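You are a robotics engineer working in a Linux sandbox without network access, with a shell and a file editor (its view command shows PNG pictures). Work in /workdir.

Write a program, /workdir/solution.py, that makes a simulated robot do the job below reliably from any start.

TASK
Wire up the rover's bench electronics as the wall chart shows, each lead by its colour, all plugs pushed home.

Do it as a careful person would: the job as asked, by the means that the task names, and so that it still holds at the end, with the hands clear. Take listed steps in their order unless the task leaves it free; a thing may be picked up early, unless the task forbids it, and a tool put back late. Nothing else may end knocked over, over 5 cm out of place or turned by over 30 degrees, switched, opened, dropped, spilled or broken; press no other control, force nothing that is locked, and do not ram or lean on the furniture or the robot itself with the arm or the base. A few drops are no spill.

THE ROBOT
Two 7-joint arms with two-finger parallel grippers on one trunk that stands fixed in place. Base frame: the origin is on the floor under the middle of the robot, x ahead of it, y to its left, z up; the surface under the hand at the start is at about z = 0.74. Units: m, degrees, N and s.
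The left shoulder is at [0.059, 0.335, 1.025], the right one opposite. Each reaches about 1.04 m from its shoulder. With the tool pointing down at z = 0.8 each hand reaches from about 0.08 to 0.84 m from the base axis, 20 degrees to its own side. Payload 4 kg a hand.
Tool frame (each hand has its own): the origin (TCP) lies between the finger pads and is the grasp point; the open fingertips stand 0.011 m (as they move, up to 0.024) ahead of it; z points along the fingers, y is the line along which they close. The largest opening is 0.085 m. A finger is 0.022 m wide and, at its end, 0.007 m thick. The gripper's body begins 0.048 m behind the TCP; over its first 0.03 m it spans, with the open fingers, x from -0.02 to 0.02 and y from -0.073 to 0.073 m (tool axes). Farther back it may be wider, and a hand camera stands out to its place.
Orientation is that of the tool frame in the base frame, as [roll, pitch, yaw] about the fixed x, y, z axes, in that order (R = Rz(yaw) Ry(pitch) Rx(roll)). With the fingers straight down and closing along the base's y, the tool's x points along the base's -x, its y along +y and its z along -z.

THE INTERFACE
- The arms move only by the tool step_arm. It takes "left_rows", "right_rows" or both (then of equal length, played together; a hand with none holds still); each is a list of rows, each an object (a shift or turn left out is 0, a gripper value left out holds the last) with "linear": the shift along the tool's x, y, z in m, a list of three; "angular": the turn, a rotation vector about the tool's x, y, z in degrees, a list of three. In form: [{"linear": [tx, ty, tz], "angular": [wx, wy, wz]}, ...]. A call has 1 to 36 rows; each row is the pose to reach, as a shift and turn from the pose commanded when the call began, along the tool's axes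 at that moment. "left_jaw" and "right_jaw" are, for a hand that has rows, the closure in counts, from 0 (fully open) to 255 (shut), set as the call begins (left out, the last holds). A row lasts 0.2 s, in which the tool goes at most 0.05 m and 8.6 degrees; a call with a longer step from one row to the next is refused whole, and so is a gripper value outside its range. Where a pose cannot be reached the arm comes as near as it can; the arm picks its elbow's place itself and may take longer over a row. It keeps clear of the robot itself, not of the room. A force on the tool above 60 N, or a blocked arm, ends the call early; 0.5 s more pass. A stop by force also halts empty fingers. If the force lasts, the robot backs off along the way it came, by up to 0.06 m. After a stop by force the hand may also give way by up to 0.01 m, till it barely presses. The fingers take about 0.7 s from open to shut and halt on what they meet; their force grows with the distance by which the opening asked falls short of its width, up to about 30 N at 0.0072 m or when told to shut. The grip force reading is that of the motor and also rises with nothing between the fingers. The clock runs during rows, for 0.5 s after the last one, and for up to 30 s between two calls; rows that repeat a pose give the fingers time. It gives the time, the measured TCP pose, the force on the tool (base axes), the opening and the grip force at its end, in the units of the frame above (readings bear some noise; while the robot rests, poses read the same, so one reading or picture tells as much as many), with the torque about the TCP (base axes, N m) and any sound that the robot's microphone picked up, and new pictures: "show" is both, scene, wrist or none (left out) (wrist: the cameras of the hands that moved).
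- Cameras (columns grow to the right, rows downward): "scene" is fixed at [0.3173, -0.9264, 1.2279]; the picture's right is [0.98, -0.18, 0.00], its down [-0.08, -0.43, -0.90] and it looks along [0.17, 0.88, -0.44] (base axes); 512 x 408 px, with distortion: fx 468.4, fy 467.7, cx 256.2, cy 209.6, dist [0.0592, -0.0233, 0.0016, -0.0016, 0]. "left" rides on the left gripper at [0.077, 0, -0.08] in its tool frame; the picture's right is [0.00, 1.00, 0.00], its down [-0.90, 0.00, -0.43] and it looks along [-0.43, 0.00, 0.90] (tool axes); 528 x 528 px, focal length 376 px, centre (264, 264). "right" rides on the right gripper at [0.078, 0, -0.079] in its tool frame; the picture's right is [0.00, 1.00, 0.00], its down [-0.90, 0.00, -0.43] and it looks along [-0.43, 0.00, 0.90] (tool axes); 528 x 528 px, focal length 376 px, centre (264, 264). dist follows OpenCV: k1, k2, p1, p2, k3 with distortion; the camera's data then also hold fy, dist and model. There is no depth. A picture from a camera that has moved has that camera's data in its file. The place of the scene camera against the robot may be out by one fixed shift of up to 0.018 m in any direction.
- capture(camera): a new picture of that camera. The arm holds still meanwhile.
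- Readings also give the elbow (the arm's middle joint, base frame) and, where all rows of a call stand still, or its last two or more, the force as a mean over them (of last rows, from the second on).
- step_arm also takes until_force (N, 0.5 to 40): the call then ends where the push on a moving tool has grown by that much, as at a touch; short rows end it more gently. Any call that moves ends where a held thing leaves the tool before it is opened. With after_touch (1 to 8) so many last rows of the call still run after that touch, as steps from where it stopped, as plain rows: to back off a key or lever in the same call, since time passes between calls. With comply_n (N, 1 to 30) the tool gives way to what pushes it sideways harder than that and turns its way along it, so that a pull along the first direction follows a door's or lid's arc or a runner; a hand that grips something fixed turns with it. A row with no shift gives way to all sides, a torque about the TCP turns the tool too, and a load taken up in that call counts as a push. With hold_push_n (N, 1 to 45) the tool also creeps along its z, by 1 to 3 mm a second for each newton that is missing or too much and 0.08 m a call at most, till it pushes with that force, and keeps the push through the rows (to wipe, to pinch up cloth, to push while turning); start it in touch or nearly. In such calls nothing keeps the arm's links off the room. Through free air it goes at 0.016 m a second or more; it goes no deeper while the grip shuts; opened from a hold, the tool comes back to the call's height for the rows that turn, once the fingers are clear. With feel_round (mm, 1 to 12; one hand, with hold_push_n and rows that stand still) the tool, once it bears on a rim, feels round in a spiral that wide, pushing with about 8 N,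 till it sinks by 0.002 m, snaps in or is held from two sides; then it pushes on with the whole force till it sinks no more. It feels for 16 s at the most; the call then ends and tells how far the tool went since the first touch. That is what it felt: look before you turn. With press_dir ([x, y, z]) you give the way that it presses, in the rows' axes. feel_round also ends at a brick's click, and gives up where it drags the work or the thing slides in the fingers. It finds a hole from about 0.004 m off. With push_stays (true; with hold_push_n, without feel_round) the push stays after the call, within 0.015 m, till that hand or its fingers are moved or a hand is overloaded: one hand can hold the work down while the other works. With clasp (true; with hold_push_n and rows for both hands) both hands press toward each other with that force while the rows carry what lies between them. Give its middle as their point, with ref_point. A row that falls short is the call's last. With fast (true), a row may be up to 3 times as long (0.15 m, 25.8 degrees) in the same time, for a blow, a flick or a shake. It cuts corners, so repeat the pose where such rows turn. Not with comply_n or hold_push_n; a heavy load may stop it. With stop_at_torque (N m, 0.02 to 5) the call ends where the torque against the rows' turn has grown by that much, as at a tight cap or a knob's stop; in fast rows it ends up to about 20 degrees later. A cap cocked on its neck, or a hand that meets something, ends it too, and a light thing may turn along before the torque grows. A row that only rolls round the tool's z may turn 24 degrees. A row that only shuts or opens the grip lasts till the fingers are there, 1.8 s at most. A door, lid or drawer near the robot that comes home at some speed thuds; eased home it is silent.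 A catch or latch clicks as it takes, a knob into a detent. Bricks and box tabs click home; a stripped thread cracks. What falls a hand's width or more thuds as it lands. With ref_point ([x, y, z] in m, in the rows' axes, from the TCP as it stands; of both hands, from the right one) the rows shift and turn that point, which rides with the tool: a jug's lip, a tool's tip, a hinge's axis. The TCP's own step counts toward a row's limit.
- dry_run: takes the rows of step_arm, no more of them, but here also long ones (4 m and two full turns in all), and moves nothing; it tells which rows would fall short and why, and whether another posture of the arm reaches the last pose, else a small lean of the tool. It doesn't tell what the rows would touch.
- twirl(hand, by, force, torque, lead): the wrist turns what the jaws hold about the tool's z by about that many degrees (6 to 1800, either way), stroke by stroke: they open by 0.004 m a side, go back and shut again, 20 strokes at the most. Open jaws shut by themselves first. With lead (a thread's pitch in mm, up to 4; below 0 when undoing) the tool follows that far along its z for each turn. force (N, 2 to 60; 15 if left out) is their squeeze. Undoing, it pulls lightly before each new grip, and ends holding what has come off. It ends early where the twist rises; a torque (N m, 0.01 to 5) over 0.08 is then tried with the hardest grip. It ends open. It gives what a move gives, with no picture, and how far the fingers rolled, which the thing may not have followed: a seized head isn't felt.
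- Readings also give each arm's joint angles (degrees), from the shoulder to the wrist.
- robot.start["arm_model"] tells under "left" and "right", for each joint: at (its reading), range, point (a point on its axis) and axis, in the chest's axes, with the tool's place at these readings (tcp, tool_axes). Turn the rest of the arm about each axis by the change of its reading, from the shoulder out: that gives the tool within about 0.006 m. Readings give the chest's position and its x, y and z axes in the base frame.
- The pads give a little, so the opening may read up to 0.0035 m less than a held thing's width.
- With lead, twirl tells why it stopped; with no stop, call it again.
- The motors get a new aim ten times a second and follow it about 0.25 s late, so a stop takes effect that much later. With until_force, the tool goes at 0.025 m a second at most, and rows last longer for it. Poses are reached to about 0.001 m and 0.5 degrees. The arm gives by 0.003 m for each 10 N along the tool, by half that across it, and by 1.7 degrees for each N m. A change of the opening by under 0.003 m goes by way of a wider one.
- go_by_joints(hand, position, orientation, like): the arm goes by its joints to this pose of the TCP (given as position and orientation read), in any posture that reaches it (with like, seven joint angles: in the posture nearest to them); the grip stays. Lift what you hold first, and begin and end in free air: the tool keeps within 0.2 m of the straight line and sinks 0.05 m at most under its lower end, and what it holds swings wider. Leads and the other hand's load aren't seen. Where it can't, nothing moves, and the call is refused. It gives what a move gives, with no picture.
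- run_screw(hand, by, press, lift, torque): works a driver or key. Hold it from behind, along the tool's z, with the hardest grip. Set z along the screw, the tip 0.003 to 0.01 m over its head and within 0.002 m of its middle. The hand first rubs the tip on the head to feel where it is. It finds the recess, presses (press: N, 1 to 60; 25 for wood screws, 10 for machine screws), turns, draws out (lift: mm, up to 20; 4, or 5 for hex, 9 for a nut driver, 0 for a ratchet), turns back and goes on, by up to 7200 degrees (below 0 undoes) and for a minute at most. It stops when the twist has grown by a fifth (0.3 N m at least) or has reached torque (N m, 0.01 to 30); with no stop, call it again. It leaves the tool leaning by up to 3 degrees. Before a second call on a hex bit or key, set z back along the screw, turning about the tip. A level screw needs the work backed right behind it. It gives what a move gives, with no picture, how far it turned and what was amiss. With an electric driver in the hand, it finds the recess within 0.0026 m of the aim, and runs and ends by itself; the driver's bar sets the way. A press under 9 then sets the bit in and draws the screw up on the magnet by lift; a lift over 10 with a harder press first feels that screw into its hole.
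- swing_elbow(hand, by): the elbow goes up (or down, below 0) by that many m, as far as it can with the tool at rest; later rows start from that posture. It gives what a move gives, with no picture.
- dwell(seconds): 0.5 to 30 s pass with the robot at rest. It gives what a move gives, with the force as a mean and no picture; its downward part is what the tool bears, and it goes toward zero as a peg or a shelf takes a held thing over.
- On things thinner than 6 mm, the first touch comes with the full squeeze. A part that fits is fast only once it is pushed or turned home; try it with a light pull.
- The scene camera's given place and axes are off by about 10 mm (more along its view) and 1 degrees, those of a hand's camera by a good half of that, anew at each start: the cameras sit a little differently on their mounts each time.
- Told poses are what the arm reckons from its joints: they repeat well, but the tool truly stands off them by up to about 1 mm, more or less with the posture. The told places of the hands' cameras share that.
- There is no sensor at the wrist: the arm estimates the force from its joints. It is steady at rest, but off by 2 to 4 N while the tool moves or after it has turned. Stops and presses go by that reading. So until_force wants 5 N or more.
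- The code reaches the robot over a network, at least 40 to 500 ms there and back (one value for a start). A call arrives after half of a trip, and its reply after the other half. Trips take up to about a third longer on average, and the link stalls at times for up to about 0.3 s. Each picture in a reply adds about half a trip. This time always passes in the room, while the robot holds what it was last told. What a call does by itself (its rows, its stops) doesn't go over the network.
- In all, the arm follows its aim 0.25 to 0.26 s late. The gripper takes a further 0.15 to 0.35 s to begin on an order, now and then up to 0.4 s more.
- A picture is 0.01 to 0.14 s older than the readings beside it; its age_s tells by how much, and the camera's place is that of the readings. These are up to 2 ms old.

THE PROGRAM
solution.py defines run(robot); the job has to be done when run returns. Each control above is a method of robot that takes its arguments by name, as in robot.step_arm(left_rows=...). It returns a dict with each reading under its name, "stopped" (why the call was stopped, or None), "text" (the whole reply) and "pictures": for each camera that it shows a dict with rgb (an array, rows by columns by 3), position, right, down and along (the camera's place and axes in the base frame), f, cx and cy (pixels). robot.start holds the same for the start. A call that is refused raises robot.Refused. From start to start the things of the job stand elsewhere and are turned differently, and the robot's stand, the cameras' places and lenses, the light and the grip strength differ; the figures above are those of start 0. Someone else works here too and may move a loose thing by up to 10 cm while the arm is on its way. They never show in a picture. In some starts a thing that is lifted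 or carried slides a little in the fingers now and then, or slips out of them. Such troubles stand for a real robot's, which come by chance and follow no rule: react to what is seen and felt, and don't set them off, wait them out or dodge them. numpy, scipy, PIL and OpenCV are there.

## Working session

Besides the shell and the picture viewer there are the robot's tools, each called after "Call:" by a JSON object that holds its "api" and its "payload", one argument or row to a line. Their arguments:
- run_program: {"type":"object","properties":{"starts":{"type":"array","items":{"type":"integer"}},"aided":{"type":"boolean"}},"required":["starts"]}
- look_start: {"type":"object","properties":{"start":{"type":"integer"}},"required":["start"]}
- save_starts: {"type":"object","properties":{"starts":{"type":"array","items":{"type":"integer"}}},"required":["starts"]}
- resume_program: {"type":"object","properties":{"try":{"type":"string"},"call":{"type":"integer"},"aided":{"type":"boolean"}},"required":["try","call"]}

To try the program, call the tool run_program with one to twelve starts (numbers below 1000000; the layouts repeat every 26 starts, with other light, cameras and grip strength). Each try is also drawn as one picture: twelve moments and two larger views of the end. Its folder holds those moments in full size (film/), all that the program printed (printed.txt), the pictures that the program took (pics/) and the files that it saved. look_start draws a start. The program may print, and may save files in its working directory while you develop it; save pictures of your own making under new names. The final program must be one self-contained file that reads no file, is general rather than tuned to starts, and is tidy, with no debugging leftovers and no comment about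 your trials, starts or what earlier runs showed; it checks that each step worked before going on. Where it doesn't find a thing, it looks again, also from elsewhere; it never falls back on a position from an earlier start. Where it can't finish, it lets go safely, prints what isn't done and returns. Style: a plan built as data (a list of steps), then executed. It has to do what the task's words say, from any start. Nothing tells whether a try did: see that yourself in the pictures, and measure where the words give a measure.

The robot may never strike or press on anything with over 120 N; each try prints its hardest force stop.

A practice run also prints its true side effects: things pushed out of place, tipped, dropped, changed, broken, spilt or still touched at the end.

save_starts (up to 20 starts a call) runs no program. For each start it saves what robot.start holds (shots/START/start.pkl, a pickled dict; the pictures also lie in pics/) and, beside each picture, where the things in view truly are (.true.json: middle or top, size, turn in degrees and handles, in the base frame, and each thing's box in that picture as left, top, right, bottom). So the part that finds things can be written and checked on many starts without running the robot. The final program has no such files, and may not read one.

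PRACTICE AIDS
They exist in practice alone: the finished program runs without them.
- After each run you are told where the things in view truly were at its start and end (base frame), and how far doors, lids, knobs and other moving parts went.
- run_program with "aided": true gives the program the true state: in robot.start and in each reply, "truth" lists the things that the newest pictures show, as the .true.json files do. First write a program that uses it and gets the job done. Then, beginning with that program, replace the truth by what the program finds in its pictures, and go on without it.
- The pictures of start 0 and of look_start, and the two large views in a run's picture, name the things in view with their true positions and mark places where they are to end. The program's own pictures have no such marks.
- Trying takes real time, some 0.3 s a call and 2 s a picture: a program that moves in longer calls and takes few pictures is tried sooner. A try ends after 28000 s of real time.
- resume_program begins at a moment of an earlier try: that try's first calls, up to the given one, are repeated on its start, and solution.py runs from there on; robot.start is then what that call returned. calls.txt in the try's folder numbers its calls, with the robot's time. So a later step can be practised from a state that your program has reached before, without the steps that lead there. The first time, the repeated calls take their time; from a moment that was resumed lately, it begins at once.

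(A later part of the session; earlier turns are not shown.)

```bash
cd /workdir && wc -l src/*.py && cat src/p0_head.py src/p6_job.py
```

```text
  175 src/p0_head.py
  175 src/p1_view.py
  232 src/p2_plug.py
  112 src/p3_bench.py
  245 src/p4_arm.py
  174 src/p5_move.py
  321 src/p6_job.py
 1434 total
"""Wire up the rover's bench electronics as the wall chart shows.

The hand cameras are calibrated on the sockets and the fingers, the chart is read, and the
leads are plugged in one by one, the uppermost first. The plugs lie flat and the sockets face
up, so each plug is gripped at a slant, turned upright in the air and pressed in till it snaps.

A pose is (position, rotation matrix) in the base frame. A plug's frame lies in the middle of
its body's front face, with z toward the metal tip and y across the faces that get gripped.
"""
from collections import Counter
from contextlib import suppress
from dataclasses import dataclass, replace
from functools import cache, cached_property, partial
from itertools import islice, permutations, product
from typing import Callable

import cv2
import numpy as np
from scipy import ndimage
from scipy.linalg import block_diag
from scipy.optimize import least_squares
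from scipy.spatial.transform import Rotation

X, Y, Z = np.eye(3)
CUBE = np.array(list(product((-1, 1), repeat=3)))
CIRCLE = np.array([(np.cos(a), np.sin(a), 0) for a in np.arange(32) * np.pi / 16])
SIDE = {"left": 1, "right": -1}

# The bench. Distances along x count from the row of sockets.
TABLE_Z = 0.74
TABLE_RGB = np.array([108.0, 124.0, 126.0])
SOCKET_Z = TABLE_Z + 0.038  # first guess, until the sockets are triangulated
TO_WALL, TO_EDGE = 0.09, 0.32
UNIT_FRONT, UNIT_BACK, UNIT_SIDE = 0.051, 0.042, 0.036
WHEEL_REACH, WHEEL_HEIGHT = 0.085, 0.085
ARCH_Z = 0.965  # plugged-in leads stay below this height
TRAVEL_Z = 1.0
# How far from its lead's socket a plug is laid down: with the cable slack, and drawn out straight.
SLACK_REACH, STRAIGHT_REACH = 0.22, 0.3
# The robot's beam and mast, and the room beyond both ends of the bench, as boxes.
SURROUNDINGS = [[[-0.2, -0.45, 0], [0.15, 0.45, 0.75]], [[-0.2, -0.06, 0], [0.04, 0.06, 1.6]],
                [[-2, 0.85, 0], [2, 2, 3]], [[-2, -2, 0], [2, -0.9, 3]]]

# The arm, and angles of its first four joints that draw it in, high above the bench.
WRIST_BEHIND, WRIST_REACH, LINK_RADIUS = 0.31, (0.255, 0.73), 0.055
DRAWN_IN = [(0, -22, 0, 112), (0, -36, 0, 112)]
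FLIP_EFFORT = 1.0  # what it counts against a move that the wrist has to bend over first

# The hand: where the nearly shut fingertips end, and half their width.
FINGER_TIP, FINGER_HALF = 0.0235, 0.011
MAX_OPENING = 0.0853
# The open pads as the hand camera sees them: x of the far edge, (x, z) of the near corner.
PAD_EDGE_X, PAD_CORNER = -0.011, (0.010, 0.0083)

# Lead colours: lowest and highest hue in degrees, least saturation.
COLOURS = {
    "red": (-14, 13, 0.48),
    "orange": (14, 34, 0.50),
    "yellow": (40, 70, 0.52),
    "green": (100, 155, 0.30),
    "blue": (209, 235, 0.36),
    "purple": (250, 300, 0.30),
}
GOLD_HUE = 44.5  # a gold housing lies below this hue, a yellow lead above it


@dataclass(frozen=True)
class Shape:
    """Measures of a plug's body, and the length of its metal tip."""
    width: float
    height: float
    length: float
    rounding: float
    tip: float

    @property
    def period(self):
        """Degrees of roll after which the body looks the same."""
        return 90 if self.width == self.height else 180

    def corners(self, inset=0):
        half = np.array([self.height, self.width, self.length]) / 2 - inset
        return CUBE * half - Z * self.length / 2


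BARREL = Shape(0.0158, 0.0158, 0.0294, 0.0022, 0.0095)
USB = Shape(0.0179, 0.015, 0.030, 0.0015, 0.0125)
BOOT_LENGTH, BOOT_RADII = 0.01, (0.005, 0.003)


class Setback(Exception):
    """A step did not work out; the robot looks again and retries."""


class Refusal(Setback):
    """The robot turned a call down, and nothing moved."""


# ---------------------------------------------------------------- geometry

def turned(vector):
    return Rotation.from_rotvec(vector).as_matrix()


def turn_of(matrix):
    return Rotation.from_matrix(matrix).as_rotvec()


def about(axis, degrees):
    return turned(np.radians(degrees) * axis)


def unit(vector):
    return vector / np.linalg.norm(vector, axis=-1, keepdims=True)


def heading(vector):
    return np.degrees(np.arctan2(vector[1], vector[0]))


def wrapped(degrees):
    return (degrees + 180) % 360 - 180


def tool_rotation(yaw=0, lean=0, roll=0):
    """Fingers pointing down, raised by lean toward the heading yaw, rolled about themselves."""
    return Rotation.from_euler("ZYZ", [yaw, 180 - lean, roll], degrees=True).as_matrix()


def lying(yaw, dip=0, roll=0):
    """Rotation of a plug that points to the heading yaw; with no dip or roll its x is down."""
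    return Rotation.from_euler("ZYZ", [yaw, 90 + dip, roll], degrees=True).as_matrix()


def swing(origin, goal):
    """The least turn that takes one direction to another."""
    normal = np.cross(origin, goal)
    sine = np.linalg.norm(normal)
    return normal * np.arctan2(sine, origin @ goal) / max(sine, 1e-9)


def shifted(pose, shift):
    return pose[0] + shift, pose[1]


def twist(origin, goal, spin=0):
    """The roll (rad) between two rotations; a spin of 1 or -1 sets which way round it goes."""
    roll = turn_of((turned(swing(origin[:, 2], goal[:, 2])) @ origin).T @ goal)[2]
    return roll + 2 * np.pi * spin * (roll * spin < 0)


def blend(origin, goal, spin=0):
    """Poses on the way to the goal, with the fingers swinging over and rolling at once."""
    (p0, r0), (p1, r1) = origin, goal
    over, roll = swing(r0[:, 2], r1[:, 2]), twist(r0, r1, spin)
    count = 1 + int(4 * np.hypot(np.linalg.norm(over), roll))
    return [(p0 + part * (p1 - p0), turned(part * over) @ r0 @ turned(part * roll * Z))
            for part in np.linspace(0, 1, count + 1)[1:]]


def subdivided(poses, shift, turn):
    """Poses after the first, filled in so that no step exceeds shift (m) or turn (degrees)."""
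    steps = []
    for (p0, r0), (p1, r1) in zip(poses, poses[1:]):
        spin = turn_of(r0.T @ r1)
        count = max(1, np.linalg.norm(p1 - p0) / shift, np.degrees(np.linalg.norm(spin)) / turn)
        for part in np.linspace(0, 1, int(np.ceil(count)) + 1)[1:]:
            steps.append((p0 + part * (p1 - p0), r0 @ turned(part * spin)))
    return steps


def box_distance(points, boxes):
    """From each point to the nearest box; negative inside."""
    beyond = np.maximum(boxes[:, 0] - points[..., None, :], points[..., None, :] - boxes[:, 1])
    return (np.linalg.norm(beyond.clip(0), axis=-1) + np.minimum(beyond.max(-1), 0)).min(-1)
# ---------------------------------------------------------------- the job

class Job:
    def __init__(self, robot):
        self.link = Link(robot)
        self.left, self.right = self.arms = [Arm(self.link, hand) for hand in SIDE]
        self.working = None  # the arm that is out over the bench
        self.bench = None
        self.shots = []
        self.order = []  # of the leads, by colour
        self.carrying = None  # the move whose plug is between the fingers
        self.last_seen = {}  # for each colour, where its loose plugs were last seen
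        self.keep_shots(robot.start)

    # Finding out what is where.

    def keep_shots(self, reply):
        self.shots += [(arm.hand, reply["pictures"][arm.hand], arm.pose) for arm in self.arms]

    def views(self, shots):
        arms = {arm.hand: arm for arm in self.arms}
        return [View(picture, arms[hand].mount, arms[hand].gains) for hand, picture, _ in shots]

    def look_with_both(self, x, y, z, apart, lean=0):
        paths = {arm: [(np.array([x, y + SIDE[arm.hand] * apart / 2, z]), tool_rotation(0, lean))]
                 for arm in self.arms}
        self.keep_shots(self.link.move(paths, show="wrist"))

    def survey(self, attempt):
        """Find the sockets, and calibrate the cameras on them."""
        for y in (-0.15, 0.1):
            self.look_with_both(0.44 + 0.02 * attempt, y, 1.06, 0.48)
        places = np.array([socket.position for socket in calibrate(self.shots)[1]])
        if not len(places):
            raise Setback("no sockets in sight")
        x, y = np.median(places[:, 0]), (places[0, 1] + places[-1, 1]) / 2
        for offset in np.linspace(0.18, -0.18, 4 + attempt):
            self.look_with_both(x - 0.06, y + offset, 0.9, 0.38, 15)
        mounts, sockets = calibrate(self.shots)
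        for arm in self.arms:
            arm.mount = mounts[arm.hand]
            arm.gains = white_balance(self.views(s for s in self.shots if s[0] == arm.hand), sockets)
        self.bench = Bench(sockets)
        if len(sockets) != 2 * len(COLOURS):
            raise Setback(f"{len(sockets)} sockets found")

    def scan_mat(self, attempt):
        for offset in (-0.18, -0.06, 0.06, 0.18):
            self.look_with_both(self.bench.x - 0.24 + 0.02 * attempt, self.bench.y + offset, 1.05, 0.46)

    def read_chart(self, attempt):
        bench = self.bench
        arm = self.take_out(self.left if bench.y > 0 else self.right)
        pose = np.array([bench.x - 0.22 - 0.02 * attempt, bench.y, 1.15]), tool_rotation(0, 45)
        wiring = sight_wiring(arm.view_from([pose]))
        if len(wiring) != len(bench.sockets):
            raise Setback("the chart can't be read")
        for socket, colour in zip(bench.sockets, wiring):
            socket.colour = colour
        if any(len({socket.shape for socket in bench.of(colour, False)}) > 1 for colour in wiring):
            raise Setback("the chart joins sockets of different kinds")

    def order_leads(self, attempt):
        """Note where the leads lie, and order them so that none is pulled from under another."""
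        bench, views = self.bench, self.views(self.shots[-8:])
        covers, spans = Counter(), {}
        for view in views:
            masks = {colour: view.mask(colour) & ~bench.lookalikes(colour, view) for colour in COLOURS}
            for upper, lower in permutations(COLOURS, 2):
                covers[upper, lower] += lies_over(masks[upper], masks[lower])
        for colour in COLOURS:
            first, second = bench.of(colour, False)
            spans[colour] = np.linalg.norm(first.position - second.position) + (first.shape is USB)
            self.last_seen[colour] = [plug.middle for plug in bench.loose_plugs(colour, views)]
        while spans:
            self.order.append(min(spans, key=lambda lower: spans[lower] + sum(
                max(0, covers[upper, lower] - covers[lower, upper]) for upper in spans)))
            del spans[self.order[-1]]

    def take_out(self, arm):
        """Make this the working arm; the other one gets out of its way."""
        for other in self.arms:
            if other is not arm:
                other.park(self.bench)
        self.working = arm
        return arm

    def look_at(self, spot, lean=0):
        """Two views from above, side by side."""
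        arm = self.working
        if SIDE[arm.hand] * spot[1] < -0.04:
            arm = self.take_out(self.left if spot[1] > 0 else self.right)
        target = np.array([min(spot[0], self.bench.x - 0.06), spot[1], TABLE_Z])
        rotations = [tool_rotation(0, lean + more, roll) for more in (0, 18) for roll in range(0, 360, 60)]
        for rotation in sorted(rotations, key=lambda r: np.linalg.norm(turn_of(r.T @ arm.pose[1]))):
            sides = (-0.06, 0.06) if arm.pose[0][1] < spot[1] else (0.06, -0.06)
            poses = [(target - 0.27 * rotation[:, 2] + side * Y, rotation) for side in sides]
            approach = (arm.chain.spans(poses)
                        and hand_clearance(poses, MAX_OPENING, self.bench.obstacles()) > 0.015
                        and arm.approach(poses, self.bench))
            if approach:
                approach()
                return [arm.view_from([pose], **arm.jaw(MAX_OPENING)) for pose in poses]
        return []

    def find_plugs(self, colour, attempt):
        """The lead's loose plugs and the views that show them; looks elsewhere if need be."""
        spots = self.last_seen[colour]
        if len(spots) == 2 and np.linalg.norm(spots[0] - spots[1]) < 0.15:
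            spots = [np.mean(spots, 0)]
        sockets = np.mean([s.position for s in self.bench.sockets if s.colour == colour], 0)
        spots = spots + [sockets + [x, y, 0] for x, y in
                         ((-0.08, 0), (-0.25, 0), (-0.12, 0.25), (-0.12, -0.25), (-0.26, 0.3), (-0.26, -0.3))]
        aside = min(attempt, 1) * 0.04 * about(Z, 130 * attempt) @ X
        views = []
        for tried, spot in enumerate(spots):
            views += self.look_at(spot + aside)
            plugs = self.bench.loose_plugs(colour, views)
            if len(plugs) == len(self.bench.of(colour, False)) or plugs and tried >= 2:
                self.last_seen[colour] = [plug.middle for plug in plugs]
                return plugs, views
        raise Setback(f"no loose {colour} plug in sight")

    # Handling a plug.

    def plug_in(self, colour, count, attempt):
        """See to it that count plugs of the lead are home."""
        bench, relaid = self.bench, False
        while len(bench.of(colour, True)) < count:
            plugs, views = self.find_plugs(colour, attempt)
            move = self.reach_for(plugs, views, attempt)
            held = self.pick_up(move)
            trailing = [plug.middle - move.goal.position for plug in plugs if not plug.is_at(move.plug)]
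            self.last_seen[colour] = [move.goal.position + way * min(1, 0.25 / np.linalg.norm(way))
                                      for way in trailing]
            if isinstance(move.goal, Socket):
                self.insert(move, held)
            else:
                self.lay_down(move)
                if relaid:
                    raise Setback(f"the {colour} plug keeps lying awkwardly")
                relaid = True

    def reach_for(self, plugs, views, attempt):
        """Choose a move and take the fingers over its plug; choose anew if that lies otherwise."""
        bench, colour = self.bench, plugs[0].colour
        others = [plug for other in self.order if other != colour and bench.of(other, False)
                  for plug in bench.loose_plugs(other, views)]
        for _ in range(3):
            move, approach = choose_move(self.arms, plugs, others, bench, attempt)
            arm = self.take_out(move.arm)
            approach()
            views = views + [arm.view_from([shifted(move.grip, 0.11 * Z)], **arm.jaw(move.opening))]
            plug = self.look_closer(move.plug, views)
            if plug.on_edge == move.plug.on_edge:
                return self.aim(replace(move, plug=plug), views)
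            plugs = [plug if other is move.plug else other for other in plugs]
            arm.follow([overhead(arm.pose)])
        raise Setback(f"it is unclear how the {colour} plug lies")

    @staticmethod
    def look_closer(plug, views):
        plug = fit_loose(plug, views)
        if fit_plug(plug, views[-1:], PINNED).match < 0.3:
            raise Setback(f"the {plug.colour} plug is not where it was")
        return plug

    def aim(self, move, views):
        """Correct the move till the fingers hover right over the plug."""
        arm = move.arm
        for _ in range(3):
            views = views + [arm.view_from([move.hover])]
            plug = self.look_closer(move.plug, views)
            move = replace(move, plug=plug, gap=0.005 if cable_beside(plug, views[-1]) else 0.0015)
            if np.linalg.norm(arm.pose[0] - move.hover[0]) < 0.005:
                break
        if not arm.can_follow(move.poses(self.bench)[2:-1]):
            raise Setback(f"the {arm.hand} arm would fall short")
        return move

    def pick_up(self, move):
        """Grip the plug and carry it; gives the plug as it should be held then."""
        arm, plug = move.arm, move.squared
        arm.follow([shifted(move.grip, 0.02 * Z)], stride=0.015)
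        arm.feel([move.grip], until_force=8)
        if np.linalg.norm(arm.pose[0] - move.grip[0]) > 0.004:
            raise Setback(f"something is in the way beside the {plug.colour} plug")
        arm.set_opening(0)
        if isinstance(move.goal, Socket):
            self.check_grip(arm, plug)
        elif arm.opening < 0.002:
            raise Setback(f"the fingers missed the {plug.colour} plug")
        self.carrying, gripped = move, arm.pose
        by_edges = arm.opening > plug.shape.width + 0.002
        centring = (gripped[0] - plug.middle) @ plug.rotation[:, 1]
        arm.follow(move.carry(self.bench), stride=0.025)
        return plug.nudged(np.r_[0, centring, 0, 0, 0, by_edges * np.pi / 4]).carried(gripped, arm.pose)

    @staticmethod
    def check_grip(arm, plug):
        widest = plug.shape.width + (0.001 if plug.shape is USB else 0.006)
        if not plug.shape.width - 0.002 < arm.opening < widest:
            raise Setback(f"the {plug.colour} plug is not properly between the fingers")

    def insert(self, move, held):
        """Line the plug up over its socket, press it in and let go."""
        arm, socket, bench = move.arm, move.goal, self.bench
        above = Z * (held.shape.tip + 0.004)
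        for _ in range(2):
            self.check_grip(arm, held)
            held, seen_at = fit_held(held, arm.view()), arm.pose
            seat = seat_pose(held, seen_at, socket, move.yaw, bench.yaw)
            if hand_clearance([seat], arm.opening, bench.obstacles()) < -0.001:
                break
            view = arm.view_from(way_in(seat)[1:] + [shifted(seat, above)], stride=0.015)
            held, seen_at = fit_held(held.carried(seen_at, arm.pose), view), arm.pose
            seat = seat_pose(held, seen_at, socket, move.yaw, bench.yaw)
            arm.follow([shifted(seat, above)])
            self.check_grip(arm, held)
            if self.press_home(arm, seat, socket):
                socket.filled, socket.spin, self.carrying = True, move.spin, None
                arm.set_opening(0.03)
                arm.follow(way_out(arm.pose), stride=0.03)
                return
            arm.follow([shifted(arm.pose, above)] + way_in(seat)[::-1], stride=0.012)
            held = held.carried(seen_at, arm.pose)
        raise Setback(f"the {held.colour} plug did not go home")

    def press_home(self, arm, seat, socket):
        """Press down, feeling for the hole, and rock a plug that sticks; whether it snapped in."""
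        snaps = self.link.snaps
        for rock in (0, 4, -8):
            if rock:
                turn = about(arm.pose[1][:, 1], rock)
                arm.feel([(socket.position + turn @ (arm.pose[0] - socket.position), turn @ arm.pose[1])])
            arm.feel([arm.pose] * 10, hold_push_n=24 if rock else 20, feel_round=5,
                     press_dir=(-Z @ arm.pose[1]).tolist())
            if self.link.snaps > snaps or arm.pose[0][2] > seat[0][2] + socket.shape.tip - 0.002:
                break
        return self.link.snaps > snaps

    def lay_down(self, move):
        """From above its goal, set the plug down and rise clear of it."""
        arm, release = move.arm, move.release(self.bench)
        arm.feel([shifted(release, 0.02 * Z)], stride=0.02)
        arm.feel([release], until_force=6)
        self.carrying = None
        self.last_seen[move.plug.colour].append(move.goal.middle)
        self.let_go(arm)

    @staticmethod
    def let_go(arm):
        arm.set_opening(max(arm.opening, 0.027))
        back = shifted(arm.pose, -0.025 * arm.pose[1][:, 2])
        arm.feel([back, overhead(overhead(back))], stride=0.03)

    def recover(self):
        """Put a plug that is still held back where it lay, and rise clear of the bench."""
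        move, self.carrying = self.carrying, None
        if move and move.arm.opening > 0.002:
            way, (position, rotation) = move.carry(self.bench), move.arm.pose
            nearest = np.argmin([np.linalg.norm(p - position) + 0.1 * np.linalg.norm(r - rotation)
                                 for p, r in way])
            move.arm.feel([shifted(move.arm.pose, 0.02 * Z)] + way[nearest::-1], stride=0.02)
            self.lay_down(replace(move, goal=move.squared))
        for arm in self.arms:
            if arm.pose[0][2] < TRAVEL_Z - 0.03:
                self.let_go(arm)

    def inspect(self, attempt):
        """Look along the row: a socket whose hole shows has no plug in it."""
        bench = self.bench
        for offset in np.array([0.27, 0, -0.27]) * SIDE[self.working.hand]:
            for view in self.look_at([bench.x, bench.y + offset], 10):
                for pixel, _ in sight_sockets(view):
                    for socket in bench.sockets:
                        if np.linalg.norm(view.project(socket.position) - pixel) < 5:
                            socket.filled = False

    def withdraw(self, attempt):
        for arm in self.arms:
            arm.park(self.bench)


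@dataclass(frozen=True)
class Step:
    name: str
    action: Callable  # takes the number of the attempt, and raises Setback if it did not work
    tries: int = 3


def execute(plan, job):
    """Carry out the steps; whether all of them worked."""
    failed = False
    for step in plan:
        for attempt in range(step.tries):
            try:
                if attempt or failed:
                    job.recover()
                step.action(attempt)
                break
            except Setback as setback:
                print(f"{step.name}: {setback}")
        else:
            failed = True
    return not failed


def run(robot):
    job = Job(robot)
    preparation = [Step("find the sockets", job.survey), Step("look over the mat", job.scan_mat),
                   Step("read the chart", job.read_chart), Step("find the leads", job.order_leads)]
    if not all(execute([step], job) for step in preparation):
        print("Not done: no lead is plugged in.")
        return
    wiring = [Step(f"plug in end {end} of the {colour} lead", partial(job.plug_in, colour, end), 4)
              for colour in job.order for end in (1, 2)]
    check = [Step("check the sockets", job.inspect)]
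    execute(wiring + check + [Step("take the hands away", job.withdraw)], job)
    missing = [socket.colour for socket in job.bench.sockets if not socket.filled]
    print(f"Not done: plugs not home: {', '.join(missing)}." if missing else "All plugs are home.")
```

```bash
cd /workdir && cat src/p4_arm.py src/p5_move.py
```

```text
# ---------------------------------------------------------------- the arms

def hand_spheres(opening):
    """Rows of (x, y, z, radius) in the tool frame that cover the gripper and its camera."""
    half = opening / 2
    side = [(x, half + 0.0035, z, 0.0035) for x in (-0.0075, 0.0075) for z in (0.02, 0.009, -0.002)]
    side += [(0, half + 0.017, -0.026, 0.016), (0, 0.045, -0.068, 0.021), (0.055, 0.028, -0.165, 0.02)]
    middle = [(0, 0, -0.088, 0.04), (0, 0, -0.13, 0.046), (0, 0, -0.19, 0.046), (0, 0, -0.25, 0.05),
              (0.085, 0, -0.097, 0.024), (-0.045, 0, -0.11, 0.02)]
    return np.vstack([side, np.multiply(side, [1, -1, 1, 1]), middle])


def hand_clearance(poses, opening, boxes):
    """The least gap between the hand at these poses and the boxes."""
    spheres = hand_spheres(opening)
    centres = np.array([position + spheres[:, :3] @ rotation.T for position, rotation in poses])
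    return (box_distance(centres, boxes) - spheres[:, 3]).min()


class Chain:
    """Kinematics of one arm, for many postures at once (angles in radians)."""

    def __init__(self, start, hand):
        model = start["arm_model"][hand]
        chest, axes = np.array(start["chest position"]), np.array(start["chest axes"])
        self.zero = np.radians(model["at"])
        self.low, self.high = np.radians(model["range"]).T
        self.points = np.array(model["point"]) @ axes + chest
        self.axes = unit(np.array(model["axis"]) @ axes)
        self.tcp = np.array(model["tcp"]) @ axes + chest
        self.tool = turned(turn_of((np.array(model["tool_axes"]) @ axes).T))

    def forward(self, postures):
        """Tool positions, tool rotations, and the places and axes of the joints."""
        turn, shift = np.tile(np.eye(3), (len(postures), 1, 1)), 0
        points, axes = [], []
        for point, axis, angles in zip(self.points, self.axes, (postures - self.zero).T):
            points.append(turn @ point + shift)
            axes.append(turn @ axis)
            turn = turn @ turned(np.outer(angles, axis))
            shift = points[-1] - turn @ point
        return turn @ self.tcp + shift, turn @ self.tool, np.stack(points, 1), np.stack(axes, 1)

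    def solve(self, postures, pose, rounds):
        """Least joint motion toward the pose: the postures, their misses and their joints' places."""
        for remaining in range(rounds, -1, -1):
            tcp, tool, points, axes = self.forward(postures)
            error = np.hstack([pose[0] - tcp, 0.3 * turn_of(pose[1] @ tool.transpose(0, 2, 1))])
            if remaining:
                slopes = np.concatenate([np.cross(axes, tcp[:, None] - points), 0.3 * axes], 2)
                gram = slopes.transpose(0, 2, 1) @ slopes + 1e-4 * np.eye(6)
                move = (slopes @ np.linalg.solve(gram, error[..., None]))[..., 0]
                move /= np.maximum(1, 2 * abs(move).max(1, keepdims=True))
                postures = np.clip(postures + move, self.low, self.high)
        return postures, np.linalg.norm(error, axis=1), points

    def spans(self, poses):
        """Whether the wrist is neither too near the shoulder nor too far from it."""
        wrists = np.array([position - WRIST_BEHIND * rotation[:, 2] for position, rotation in poses])
        reach = np.linalg.norm(wrists - self.points[1], axis=1)
        return WRIST_REACH[0] < reach.min() and reach.max() < WRIST_REACH[1]

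    def margins(self, postures, poses, boxes):
        """Degrees to spare along the poses, for each first posture; gaps count 2 mm a degree."""
        spare = np.full(len(postures), 24.0)
        for pose in subdivided(poses[:1] + poses, 0.05, 15):
            postures, miss, points = self.solve(postures, pose, 2)
            room = np.degrees(np.minimum(postures - self.low, self.high - postures))
            spare = np.min([spare, (room * [1, 1, 1, 4, 1, 2, 1]).min(1), 30 - 1e4 * miss,
                            1.3 * np.degrees(abs(postures[:, 5])), 14 + 80 * (points[:, 3, 2] - 1),
                            500 * (box_distance(points[:, 3:6], boxes).min(1) - LINK_RADIUS)], 0)
        return spare


class Link:
    """The robot, with its latest readings and a count of the snaps that it has heard."""

    def __init__(self, robot):
        self.robot, self.readings = robot, robot.start
        self.snaps = 0

    def call(self, control, **arguments):
        try:
            reply = getattr(self.robot, control)(**arguments)
        except self.robot.Refused as refusal:
            raise Refusal(f"{control} was refused: {refusal}") from refusal
        if "left_position" in reply:
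            self.readings = reply
        self.snaps += "snap" in str(reply.get("heard"))
        return reply

    def move(self, paths, stride=0.045, **options):
        """Take each arm through its list of poses; gives the last reply."""
        steps = {arm: subdivided([arm.pose] + poses, stride, 7.6) for arm, poses in paths.items()}
        count = max(map(len, steps.values())) + ("show" in options)
        steps = {arm: poses + poses[-1:] * (count - len(poses)) for arm, poses in steps.items()}
        origins, show = {arm: arm.pose for arm in paths}, options.pop("show", "none")
        for first in range(0, count, 36):
            rows = {arm.hand + "_rows": as_rows(origins[arm], poses[first:first + 36])
                    for arm, poses in steps.items()}
            reply = self.call("step_arm", **rows, **options,
                              show=show if first + 36 >= count else "none")
            if reply["stopped"]:
                break
            origins = {arm: poses[first:first + 36][-1] for arm, poses in steps.items()}
        return reply


def as_rows(origin, poses):
    """Rows for step_arm, with turns that run on smoothly past half a revolution."""
    rows, last = [], np.zeros(3)
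    for position, rotation in poses:
        turn = np.degrees(turn_of(origin[1].T @ rotation))
        last = turn - 360 * unit(turn) if turn @ last < -90 ** 2 else turn
        rows.append({"linear": ((position - origin[0]) @ origin[1]).tolist(), "angular": last.tolist()})
    return rows


class Arm:
    def __init__(self, link, hand):
        self.link, self.hand = link, hand
        self.chain = Chain(link.robot.start, hand)
        self.mount, self.gains = np.zeros(6), np.ones(3)
        self.random = np.random.default_rng(0)

    def reading(self, name):
        return np.array(self.link.readings[f"{self.hand}_{name}"])

    @property
    def pose(self):
        angles = self.reading("orientation")
        return self.reading("position"), Rotation.from_euler("xyz", angles, degrees=True).as_matrix()

    @property
    def posture(self):
        return np.radians(self.reading("joint angles"))

    @property
    def opening(self):
        return float(self.reading("width"))

    def jaw(self, opening):
        """The argument of step_arm that asks for this opening."""
        return {self.hand + "_jaw": int(np.clip(255 - 3000 * opening, 0, 255))}

    def feel(self, poses, **options):
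        """Go through the poses as far as the hand gets."""
        return self.link.move({self: poses}, **options)

    def follow(self, poses, **options):
        """Go through the poses, and check that the hand got there."""
        for way in (poses, poses[-1:]):
            reply = self.feel(way, **options)
            (position, rotation), (goal, wanted) = self.pose, poses[-1]
            miss = np.linalg.norm(position - goal) + 0.15 * np.linalg.norm(turn_of(rotation.T @ wanted))
            if reply["stopped"] or miss > 0.06:
                break
            if miss < 0.008:
                return reply
        raise Setback(reply["stopped"] or f"the {self.hand} hand fell short")

    def set_opening(self, opening):
        self.feel([self.pose], **self.jaw(opening))

    def view_from(self, poses, **options):
        reply = self.follow(poses, show="wrist", **options)
        return View(reply["pictures"][self.hand], self.mount, self.gains)

    def view(self):
        reply = self.link.call("capture", camera=self.hand)
        return View(reply["pictures"][self.hand], self.mount, self.gains)

    def can_follow(self, poses):
        reply = self.link.call("dry_run", **{self.hand + "_rows": as_rows(self.pose, poses[:36])})
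        return "fall short" not in reply["text"]

    def approach(self, poses, bench):
        """How to get to the first pose, fit to follow the rest: (effort, function) or None."""
        boxes, cables = bench.obstacles(), bench.obstacles(arches=True)
        for spin in (1, -1):
            way = blend(self.pose, poses[0], spin)
            if (hand_clearance(way, MAX_OPENING, cables) > 0
                    and self.chain.margins(self.posture[None], [self.pose] + way + poses, boxes) > 14):
                return 0, partial(self.follow, way)
        seeds = self.random.uniform(self.chain.low, self.chain.high, (150, 7))
        seeds[:, 1] = abs(seeds[:, 1])
        seeds *= [0.45, 0.5, 0.55, 0.8, 0.8, 0.8, 0.8]
        seeds[:50, [0, 2]] += self.random.uniform(-1.2, 1.2, (50, 1))
        postures, miss, _ = self.chain.solve(seeds, poses[0], 20)
        postures = postures[miss < 0.001]
        if not len(postures):
            return None
        spare = self.chain.margins(postures, poses, boxes)
        flips = postures[:, 5] * self.posture[5] < 0
        effort = (0.1 * (20 - spare).clip(0) + FLIP_EFFORT * flips + 100 * (spare < 7)
                  + 0.1 * abs(postures - self.posture).max(1) + 0.05 * abs(postures[:, [0, 2]]).sum(1))
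        if spare.max() < 7:
            return None
        return effort.min(), partial(self.swing_to, postures[effort.argmin()], cables)

    def swing_to(self, goal, boxes):
        """Go by the joints to about this posture, drawing the arm in if it needs the room."""
        def gap(route):
            sweep = np.vstack([np.linspace(*leg, 20)[1:] for leg in zip([self.posture] + route, route)])
            positions, rotations, points, _ = self.chain.forward(sweep)
            return min(hand_clearance(zip(positions, rotations), MAX_OPENING, boxes), 0.03,
                       box_distance(points[:, 3:6], boxes).min() - LINK_RADIUS)

        for spread in np.radians(np.linspace(0, 12, 10)):
            end = goal + spread * self.random.uniform([-1, -0.5, -1, 0, -1, 0, -1], [1, 0, 1, 0, 1, 0, 1]) / 2
            routes = [[end]]
            for drawn_in in np.radians(DRAWN_IN) + spread * self.random.normal(size=(2, 4)) * [2, 0.5, 2, 0.5]:
                first, last = np.r_[drawn_in, self.posture[4:]], np.r_[drawn_in, end[4:]]
                routes += [[first, end], [last, end], [(first + last) / 2, end], [first, last, end]]
            route = max(routes, key=lambda route: gap(route) - 0.003 * len(route))
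            if spread and gap(route) < 0:
                continue
            with suppress(Refusal):
                for posture in route:
                    self.turn_joints(posture)
                return
        raise Setback(f"the {self.hand} arm finds no way")

    def turn_joints(self, goal):
        """One straight move of the joints, in as many calls as keep the tool near a line."""
        sweep = np.linspace(self.posture, goal, 13)
        if abs(sweep[0] - goal).max() < 0.01:
            return
        positions, rotations, _, _ = self.chain.forward(sweep)
        stray = np.linalg.norm(positions - np.linspace(positions[0], positions[-1], 13), axis=1)
        if stray.max() > 0.16 or positions[:, 2].min() < positions[[0, -1], 2].min() - 0.035:
            self.turn_joints(sweep[6])
            self.turn_joints(goal)
            return
        angles = Rotation.from_matrix(rotations[-1]).as_euler("xyz", degrees=True)
        reply = self.link.call("go_by_joints", hand=self.hand, position=positions[-1].tolist(),
                               orientation=angles.tolist(), like=np.degrees(goal).tolist())
        if reply["stopped"]:
            raise Setback(reply["stopped"])

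    def park(self, bench):
        goal = np.r_[np.radians(DRAWN_IN[0]), self.posture[4:]]
        goal[0] = np.radians(25) * SIDE[self.hand] * self.chain.axes[0, 2]
        if abs(goal - self.posture).max() > 0.2:
            self.swing_to(goal, bench.obstacles(arches=True))
# ---------------------------------------------------------------- planning one plug's move

def seat_pose(plug, grip, socket, yaw, row_yaw):
    """Where the tool stands, heading about for yaw, when the plug that it grips is home."""
    held = grip[1].T @ plug.rotation
    rotation = tool_rotation(yaw, 70, 180)
    rotation = turned(swing(rotation @ held[:, 2], -Z)) @ rotation
    if plug.shape is USB:
        rotation = about(Z, 90 - (heading(rotation @ held[:, 1]) - row_yaw) % 180) @ rotation
    return socket.position - rotation @ grip[1].T @ (plug.position - grip[0]), rotation


def drawn_back(seat, back, up, droop):
    """A pose short of the seat and above it, with the fingers drooping by some degrees."""
    ahead = unit(seat[1][:, 2] * [1, 1, 0])
    return seat[0] - back * ahead + up * Z, about(np.cross(Z, ahead), droop) @ seat[1]


def overhead(pose):
    """At the height for travel, with the fingers up to 20 degrees nearer to upright."""
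    over = swing(pose[1][:, 2], -Z)
    return (np.r_[pose[0][:2], max(TRAVEL_Z, pose[0][2])],
            turned(over / max(1, np.linalg.norm(over) / np.radians(20))) @ pose[1])


def way_in(seat):
    return [drawn_back(seat, 0.06, 0.06, 30), drawn_back(seat, 0.015, 0.035, 5)]


def way_out(seat):
    return [drawn_back(seat, 0.028, 0.012, 3), drawn_back(seat, 0.06, 0.05, 30),
            overhead(drawn_back(seat, 0.09, 0, 25))]


@dataclass(frozen=True, eq=False)
class Move:
    """One way to take a plug into a socket or, failing that, to a better place on the mat."""
    arm: Arm
    plug: Plug
    goal: Socket | Plug
    slant: float  # of the fingers toward the plug's tip
    yaw: float = 0  # of the tool at the socket
    spin: int = 0
    flip: float = 0  # 180 puts the camera over the plug's tip instead of over its cable
    back: float = 0.005  # from the plug's front face to the fingers
    gap: float = 0.0015  # from the mat to the fingers
    opening: float = 0.032

    @cached_property
    def squared(self):
        """The plug once the pads have rolled it square; they meet a tipped USB plug half way."""
        plug = self.plug
        tilt = plug.roll / 2 if plug.shape is USB and abs(plug.roll) > 15 and not plug.on_edge else 0
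        return replace(plug, rotation=lying(plug.yaw, plug.dip, tilt))

    @cached_property
    def grip(self):
        sine, cosine = np.sin(np.radians(self.slant)), np.cos(np.radians(self.slant))
        position = self.squared.place(-np.array([FINGER_TIP * cosine - 0.007, 0,
                                                 FINGER_TIP * sine + FINGER_HALF * cosine + self.back]))
        rotation = self.squared.rotation @ about(Y, 90 - self.slant) @ about(Z, self.flip)
        tips = position + CUBE * [FINGER_HALF, self.opening / 2 + 0.007, FINGER_TIP] @ rotation.T
        return position + Z * max(0, TABLE_Z + self.gap - tips[:, 2].min()), rotation

    @property
    def hover(self):
        return shifted(self.grip, 0.045 * Z)

    def release(self, bench):
        if isinstance(self.goal, Socket):
            return seat_pose(self.squared, self.grip, self.goal, self.yaw, bench.yaw)
        turn = self.goal.rotation @ self.squared.rotation.T
        pose = self.goal.position + turn @ (self.grip[0] - self.plug.position), turn @ self.grip[1]
        return shifted(pose, Z * max(0, 0.002 - hand_clearance([pose], 0.028, bench.obstacles())))

    def carry(self, bench):
        """From the grip to the pose at which the plug is looked at, or let down."""
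        lifted, release = shifted(self.grip, 0.07 * Z), self.release(bench)
        near = way_in(release)[0] if isinstance(self.goal, Socket) else shifted(release, 0.05 * Z)
        return [lifted] + blend(lifted, near, self.spin)

    def poses(self, bench):
        release = self.release(bench)
        if isinstance(self.goal, Socket):
            finish = way_in(release)[1:] + [release] + way_out(release)
        else:
            finish = [release, overhead(release)]
        return [overhead(self.grip), shifted(self.grip, 0.11 * Z), self.grip] + self.carry(bench) + finish


def insertions(arms, plugs, bench):
    """The ways to get one of a lead's loose plugs into a socket, with their costs.

    The first plug turns toward the second and goes to the socket on that side. The second
    then stays on the open mat, and the lead ends up without a curl.
    """
    sockets = bench.of(plugs[0].colour, False)
    middle = np.mean([plug.middle for plug in plugs], 0)
    yaws = (0,) if plugs[0].shape is USB else (0, -20, 20, -40, 40)
    for arm, plug, socket, slant, yaw, spin in product(arms, plugs, sockets, (20, 12, 30, 6), yaws, (1, -1)):
        if plug.on_edge:
            continue
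        move = Move(arm, plug, socket, slant, yaw, spin)
        cost = (abs(slant - 20) / 25 + abs(yaw) / 80 - SIDE[arm.hand] * socket.position[1]
                + abs(twist(move.grip[1], move.release(bench)[1], spin)) / np.pi)
        if len(plugs) == 2:
            on_left = np.cross(plug.rotation[:, 2], plug.middle - middle)[2] > 0
            cost += 4 * (on_left != (spin > 0)) + 2 * (on_left == (socket is sockets[0]))
            cost += 5 * (middle[0] - plug.middle[0])
        yield cost, move


def clearings(plug, others, bench, attempt):
    """Poses on the open mat in which to lay a plug down afresh, with their costs.

    An arching cable rolls a USB plug onto its edge; drawn out straight, it lets it lie flat.
    """
    socket = (bench.of(plug.colour, True) or bench.of(plug.colour, False))[0]
    reach = STRAIGHT_REACH if plug.on_edge and socket.filled else SLACK_REACH
    roll = 55 * plug.on_edge * socket.spin * (1 if attempt % 3 == 2 else -1)
    for aside in (25, 45, 5, -15, -35):
        bearing = 180 + aside * socket.spin
        spot = np.r_[(socket.position + reach * about(Z, bearing) @ X)[:2], TABLE_Z + 0.013]
        crowding = sum(max(0, 0.08 - np.linalg.norm(spot - other.middle)) for other in others)
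        for yaw in (bearing + 15 * socket.spin if socket.filled else plug.yaw / 2, plug.yaw):
            cost = abs(aside - 25) / 100 + 30 * crowding + (yaw == plug.yaw)
            yield cost, replace(plug, position=spot, rotation=lying(yaw, 0, roll))


def relayings(arms, plugs, others, bench, attempt):
    """The ways to take one of a lead's loose plugs to a better place, with their costs."""
    for arm, plug in product(arms, plugs):
        for (cost, goal), slant, flip, back in product(
                clearings(plug, others, bench, attempt), (0, -20, 20, -40), (0, 180), (0.005, 0.018, 0.032)):
            cost += abs(slant) / 40 + flip / 300 + 60 * back - SIDE[arm.hand] * goal.position[1]
            yield cost + 0.2 * attempt * arm.random.random(), Move(arm, plug, goal, slant, flip=flip, back=back)


def easiest(options, bench):
    """Of (cost, arm, poses, what for), cheapest first: the best with the arm's effort counted.

    Gives what it is for, and the function that readies the arm; or None.
    """
    least, best = np.inf, None
    for cost, arm, poses, purpose in islice(options, 16):
        if cost > least - 0.3:
            break
        effort, approach = arm.approach(poses, bench) or (np.inf, None)
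        if cost + effort < least:
            least, best = cost + effort, (purpose, approach)
    return best


def choose_move(arms, plugs, others, bench, attempt=0):
    """The cheapest move that is clear and in reach, and the function that readies its arm."""
    @cache
    def boxes(plug):
        return bench.obstacles([other for other in others + plugs if not other.is_at(plug)])

    def clear(move, gap):
        if hand_clearance([move.grip, move.hover], move.opening, boxes(move.plug)) < gap:
            return False
        poses = move.poses(bench)
        return move.arm.chain.spans(poses) and hand_clearance(poses, 0.024, bench.obstacles()) > gap

    kinds = [sorted(ways, key=lambda pair: pair[0])
             for ways in (insertions(arms, plugs, bench), relayings(arms, plugs, others, bench, attempt))]
    for gap, ranked, opening in product((0.001, -0.004), kinds, (0.032, 0.024)):
        moves = ((cost, replace(move, opening=opening)) for cost, move in ranked)
        best = easiest(((cost, move.arm, move.poses(bench), move)
                        for cost, move in moves if clear(move, gap)), bench)
        if best:
            return best
    raise Setback(f"no {plugs[0].colour} plug can be gripped where it lies")
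```

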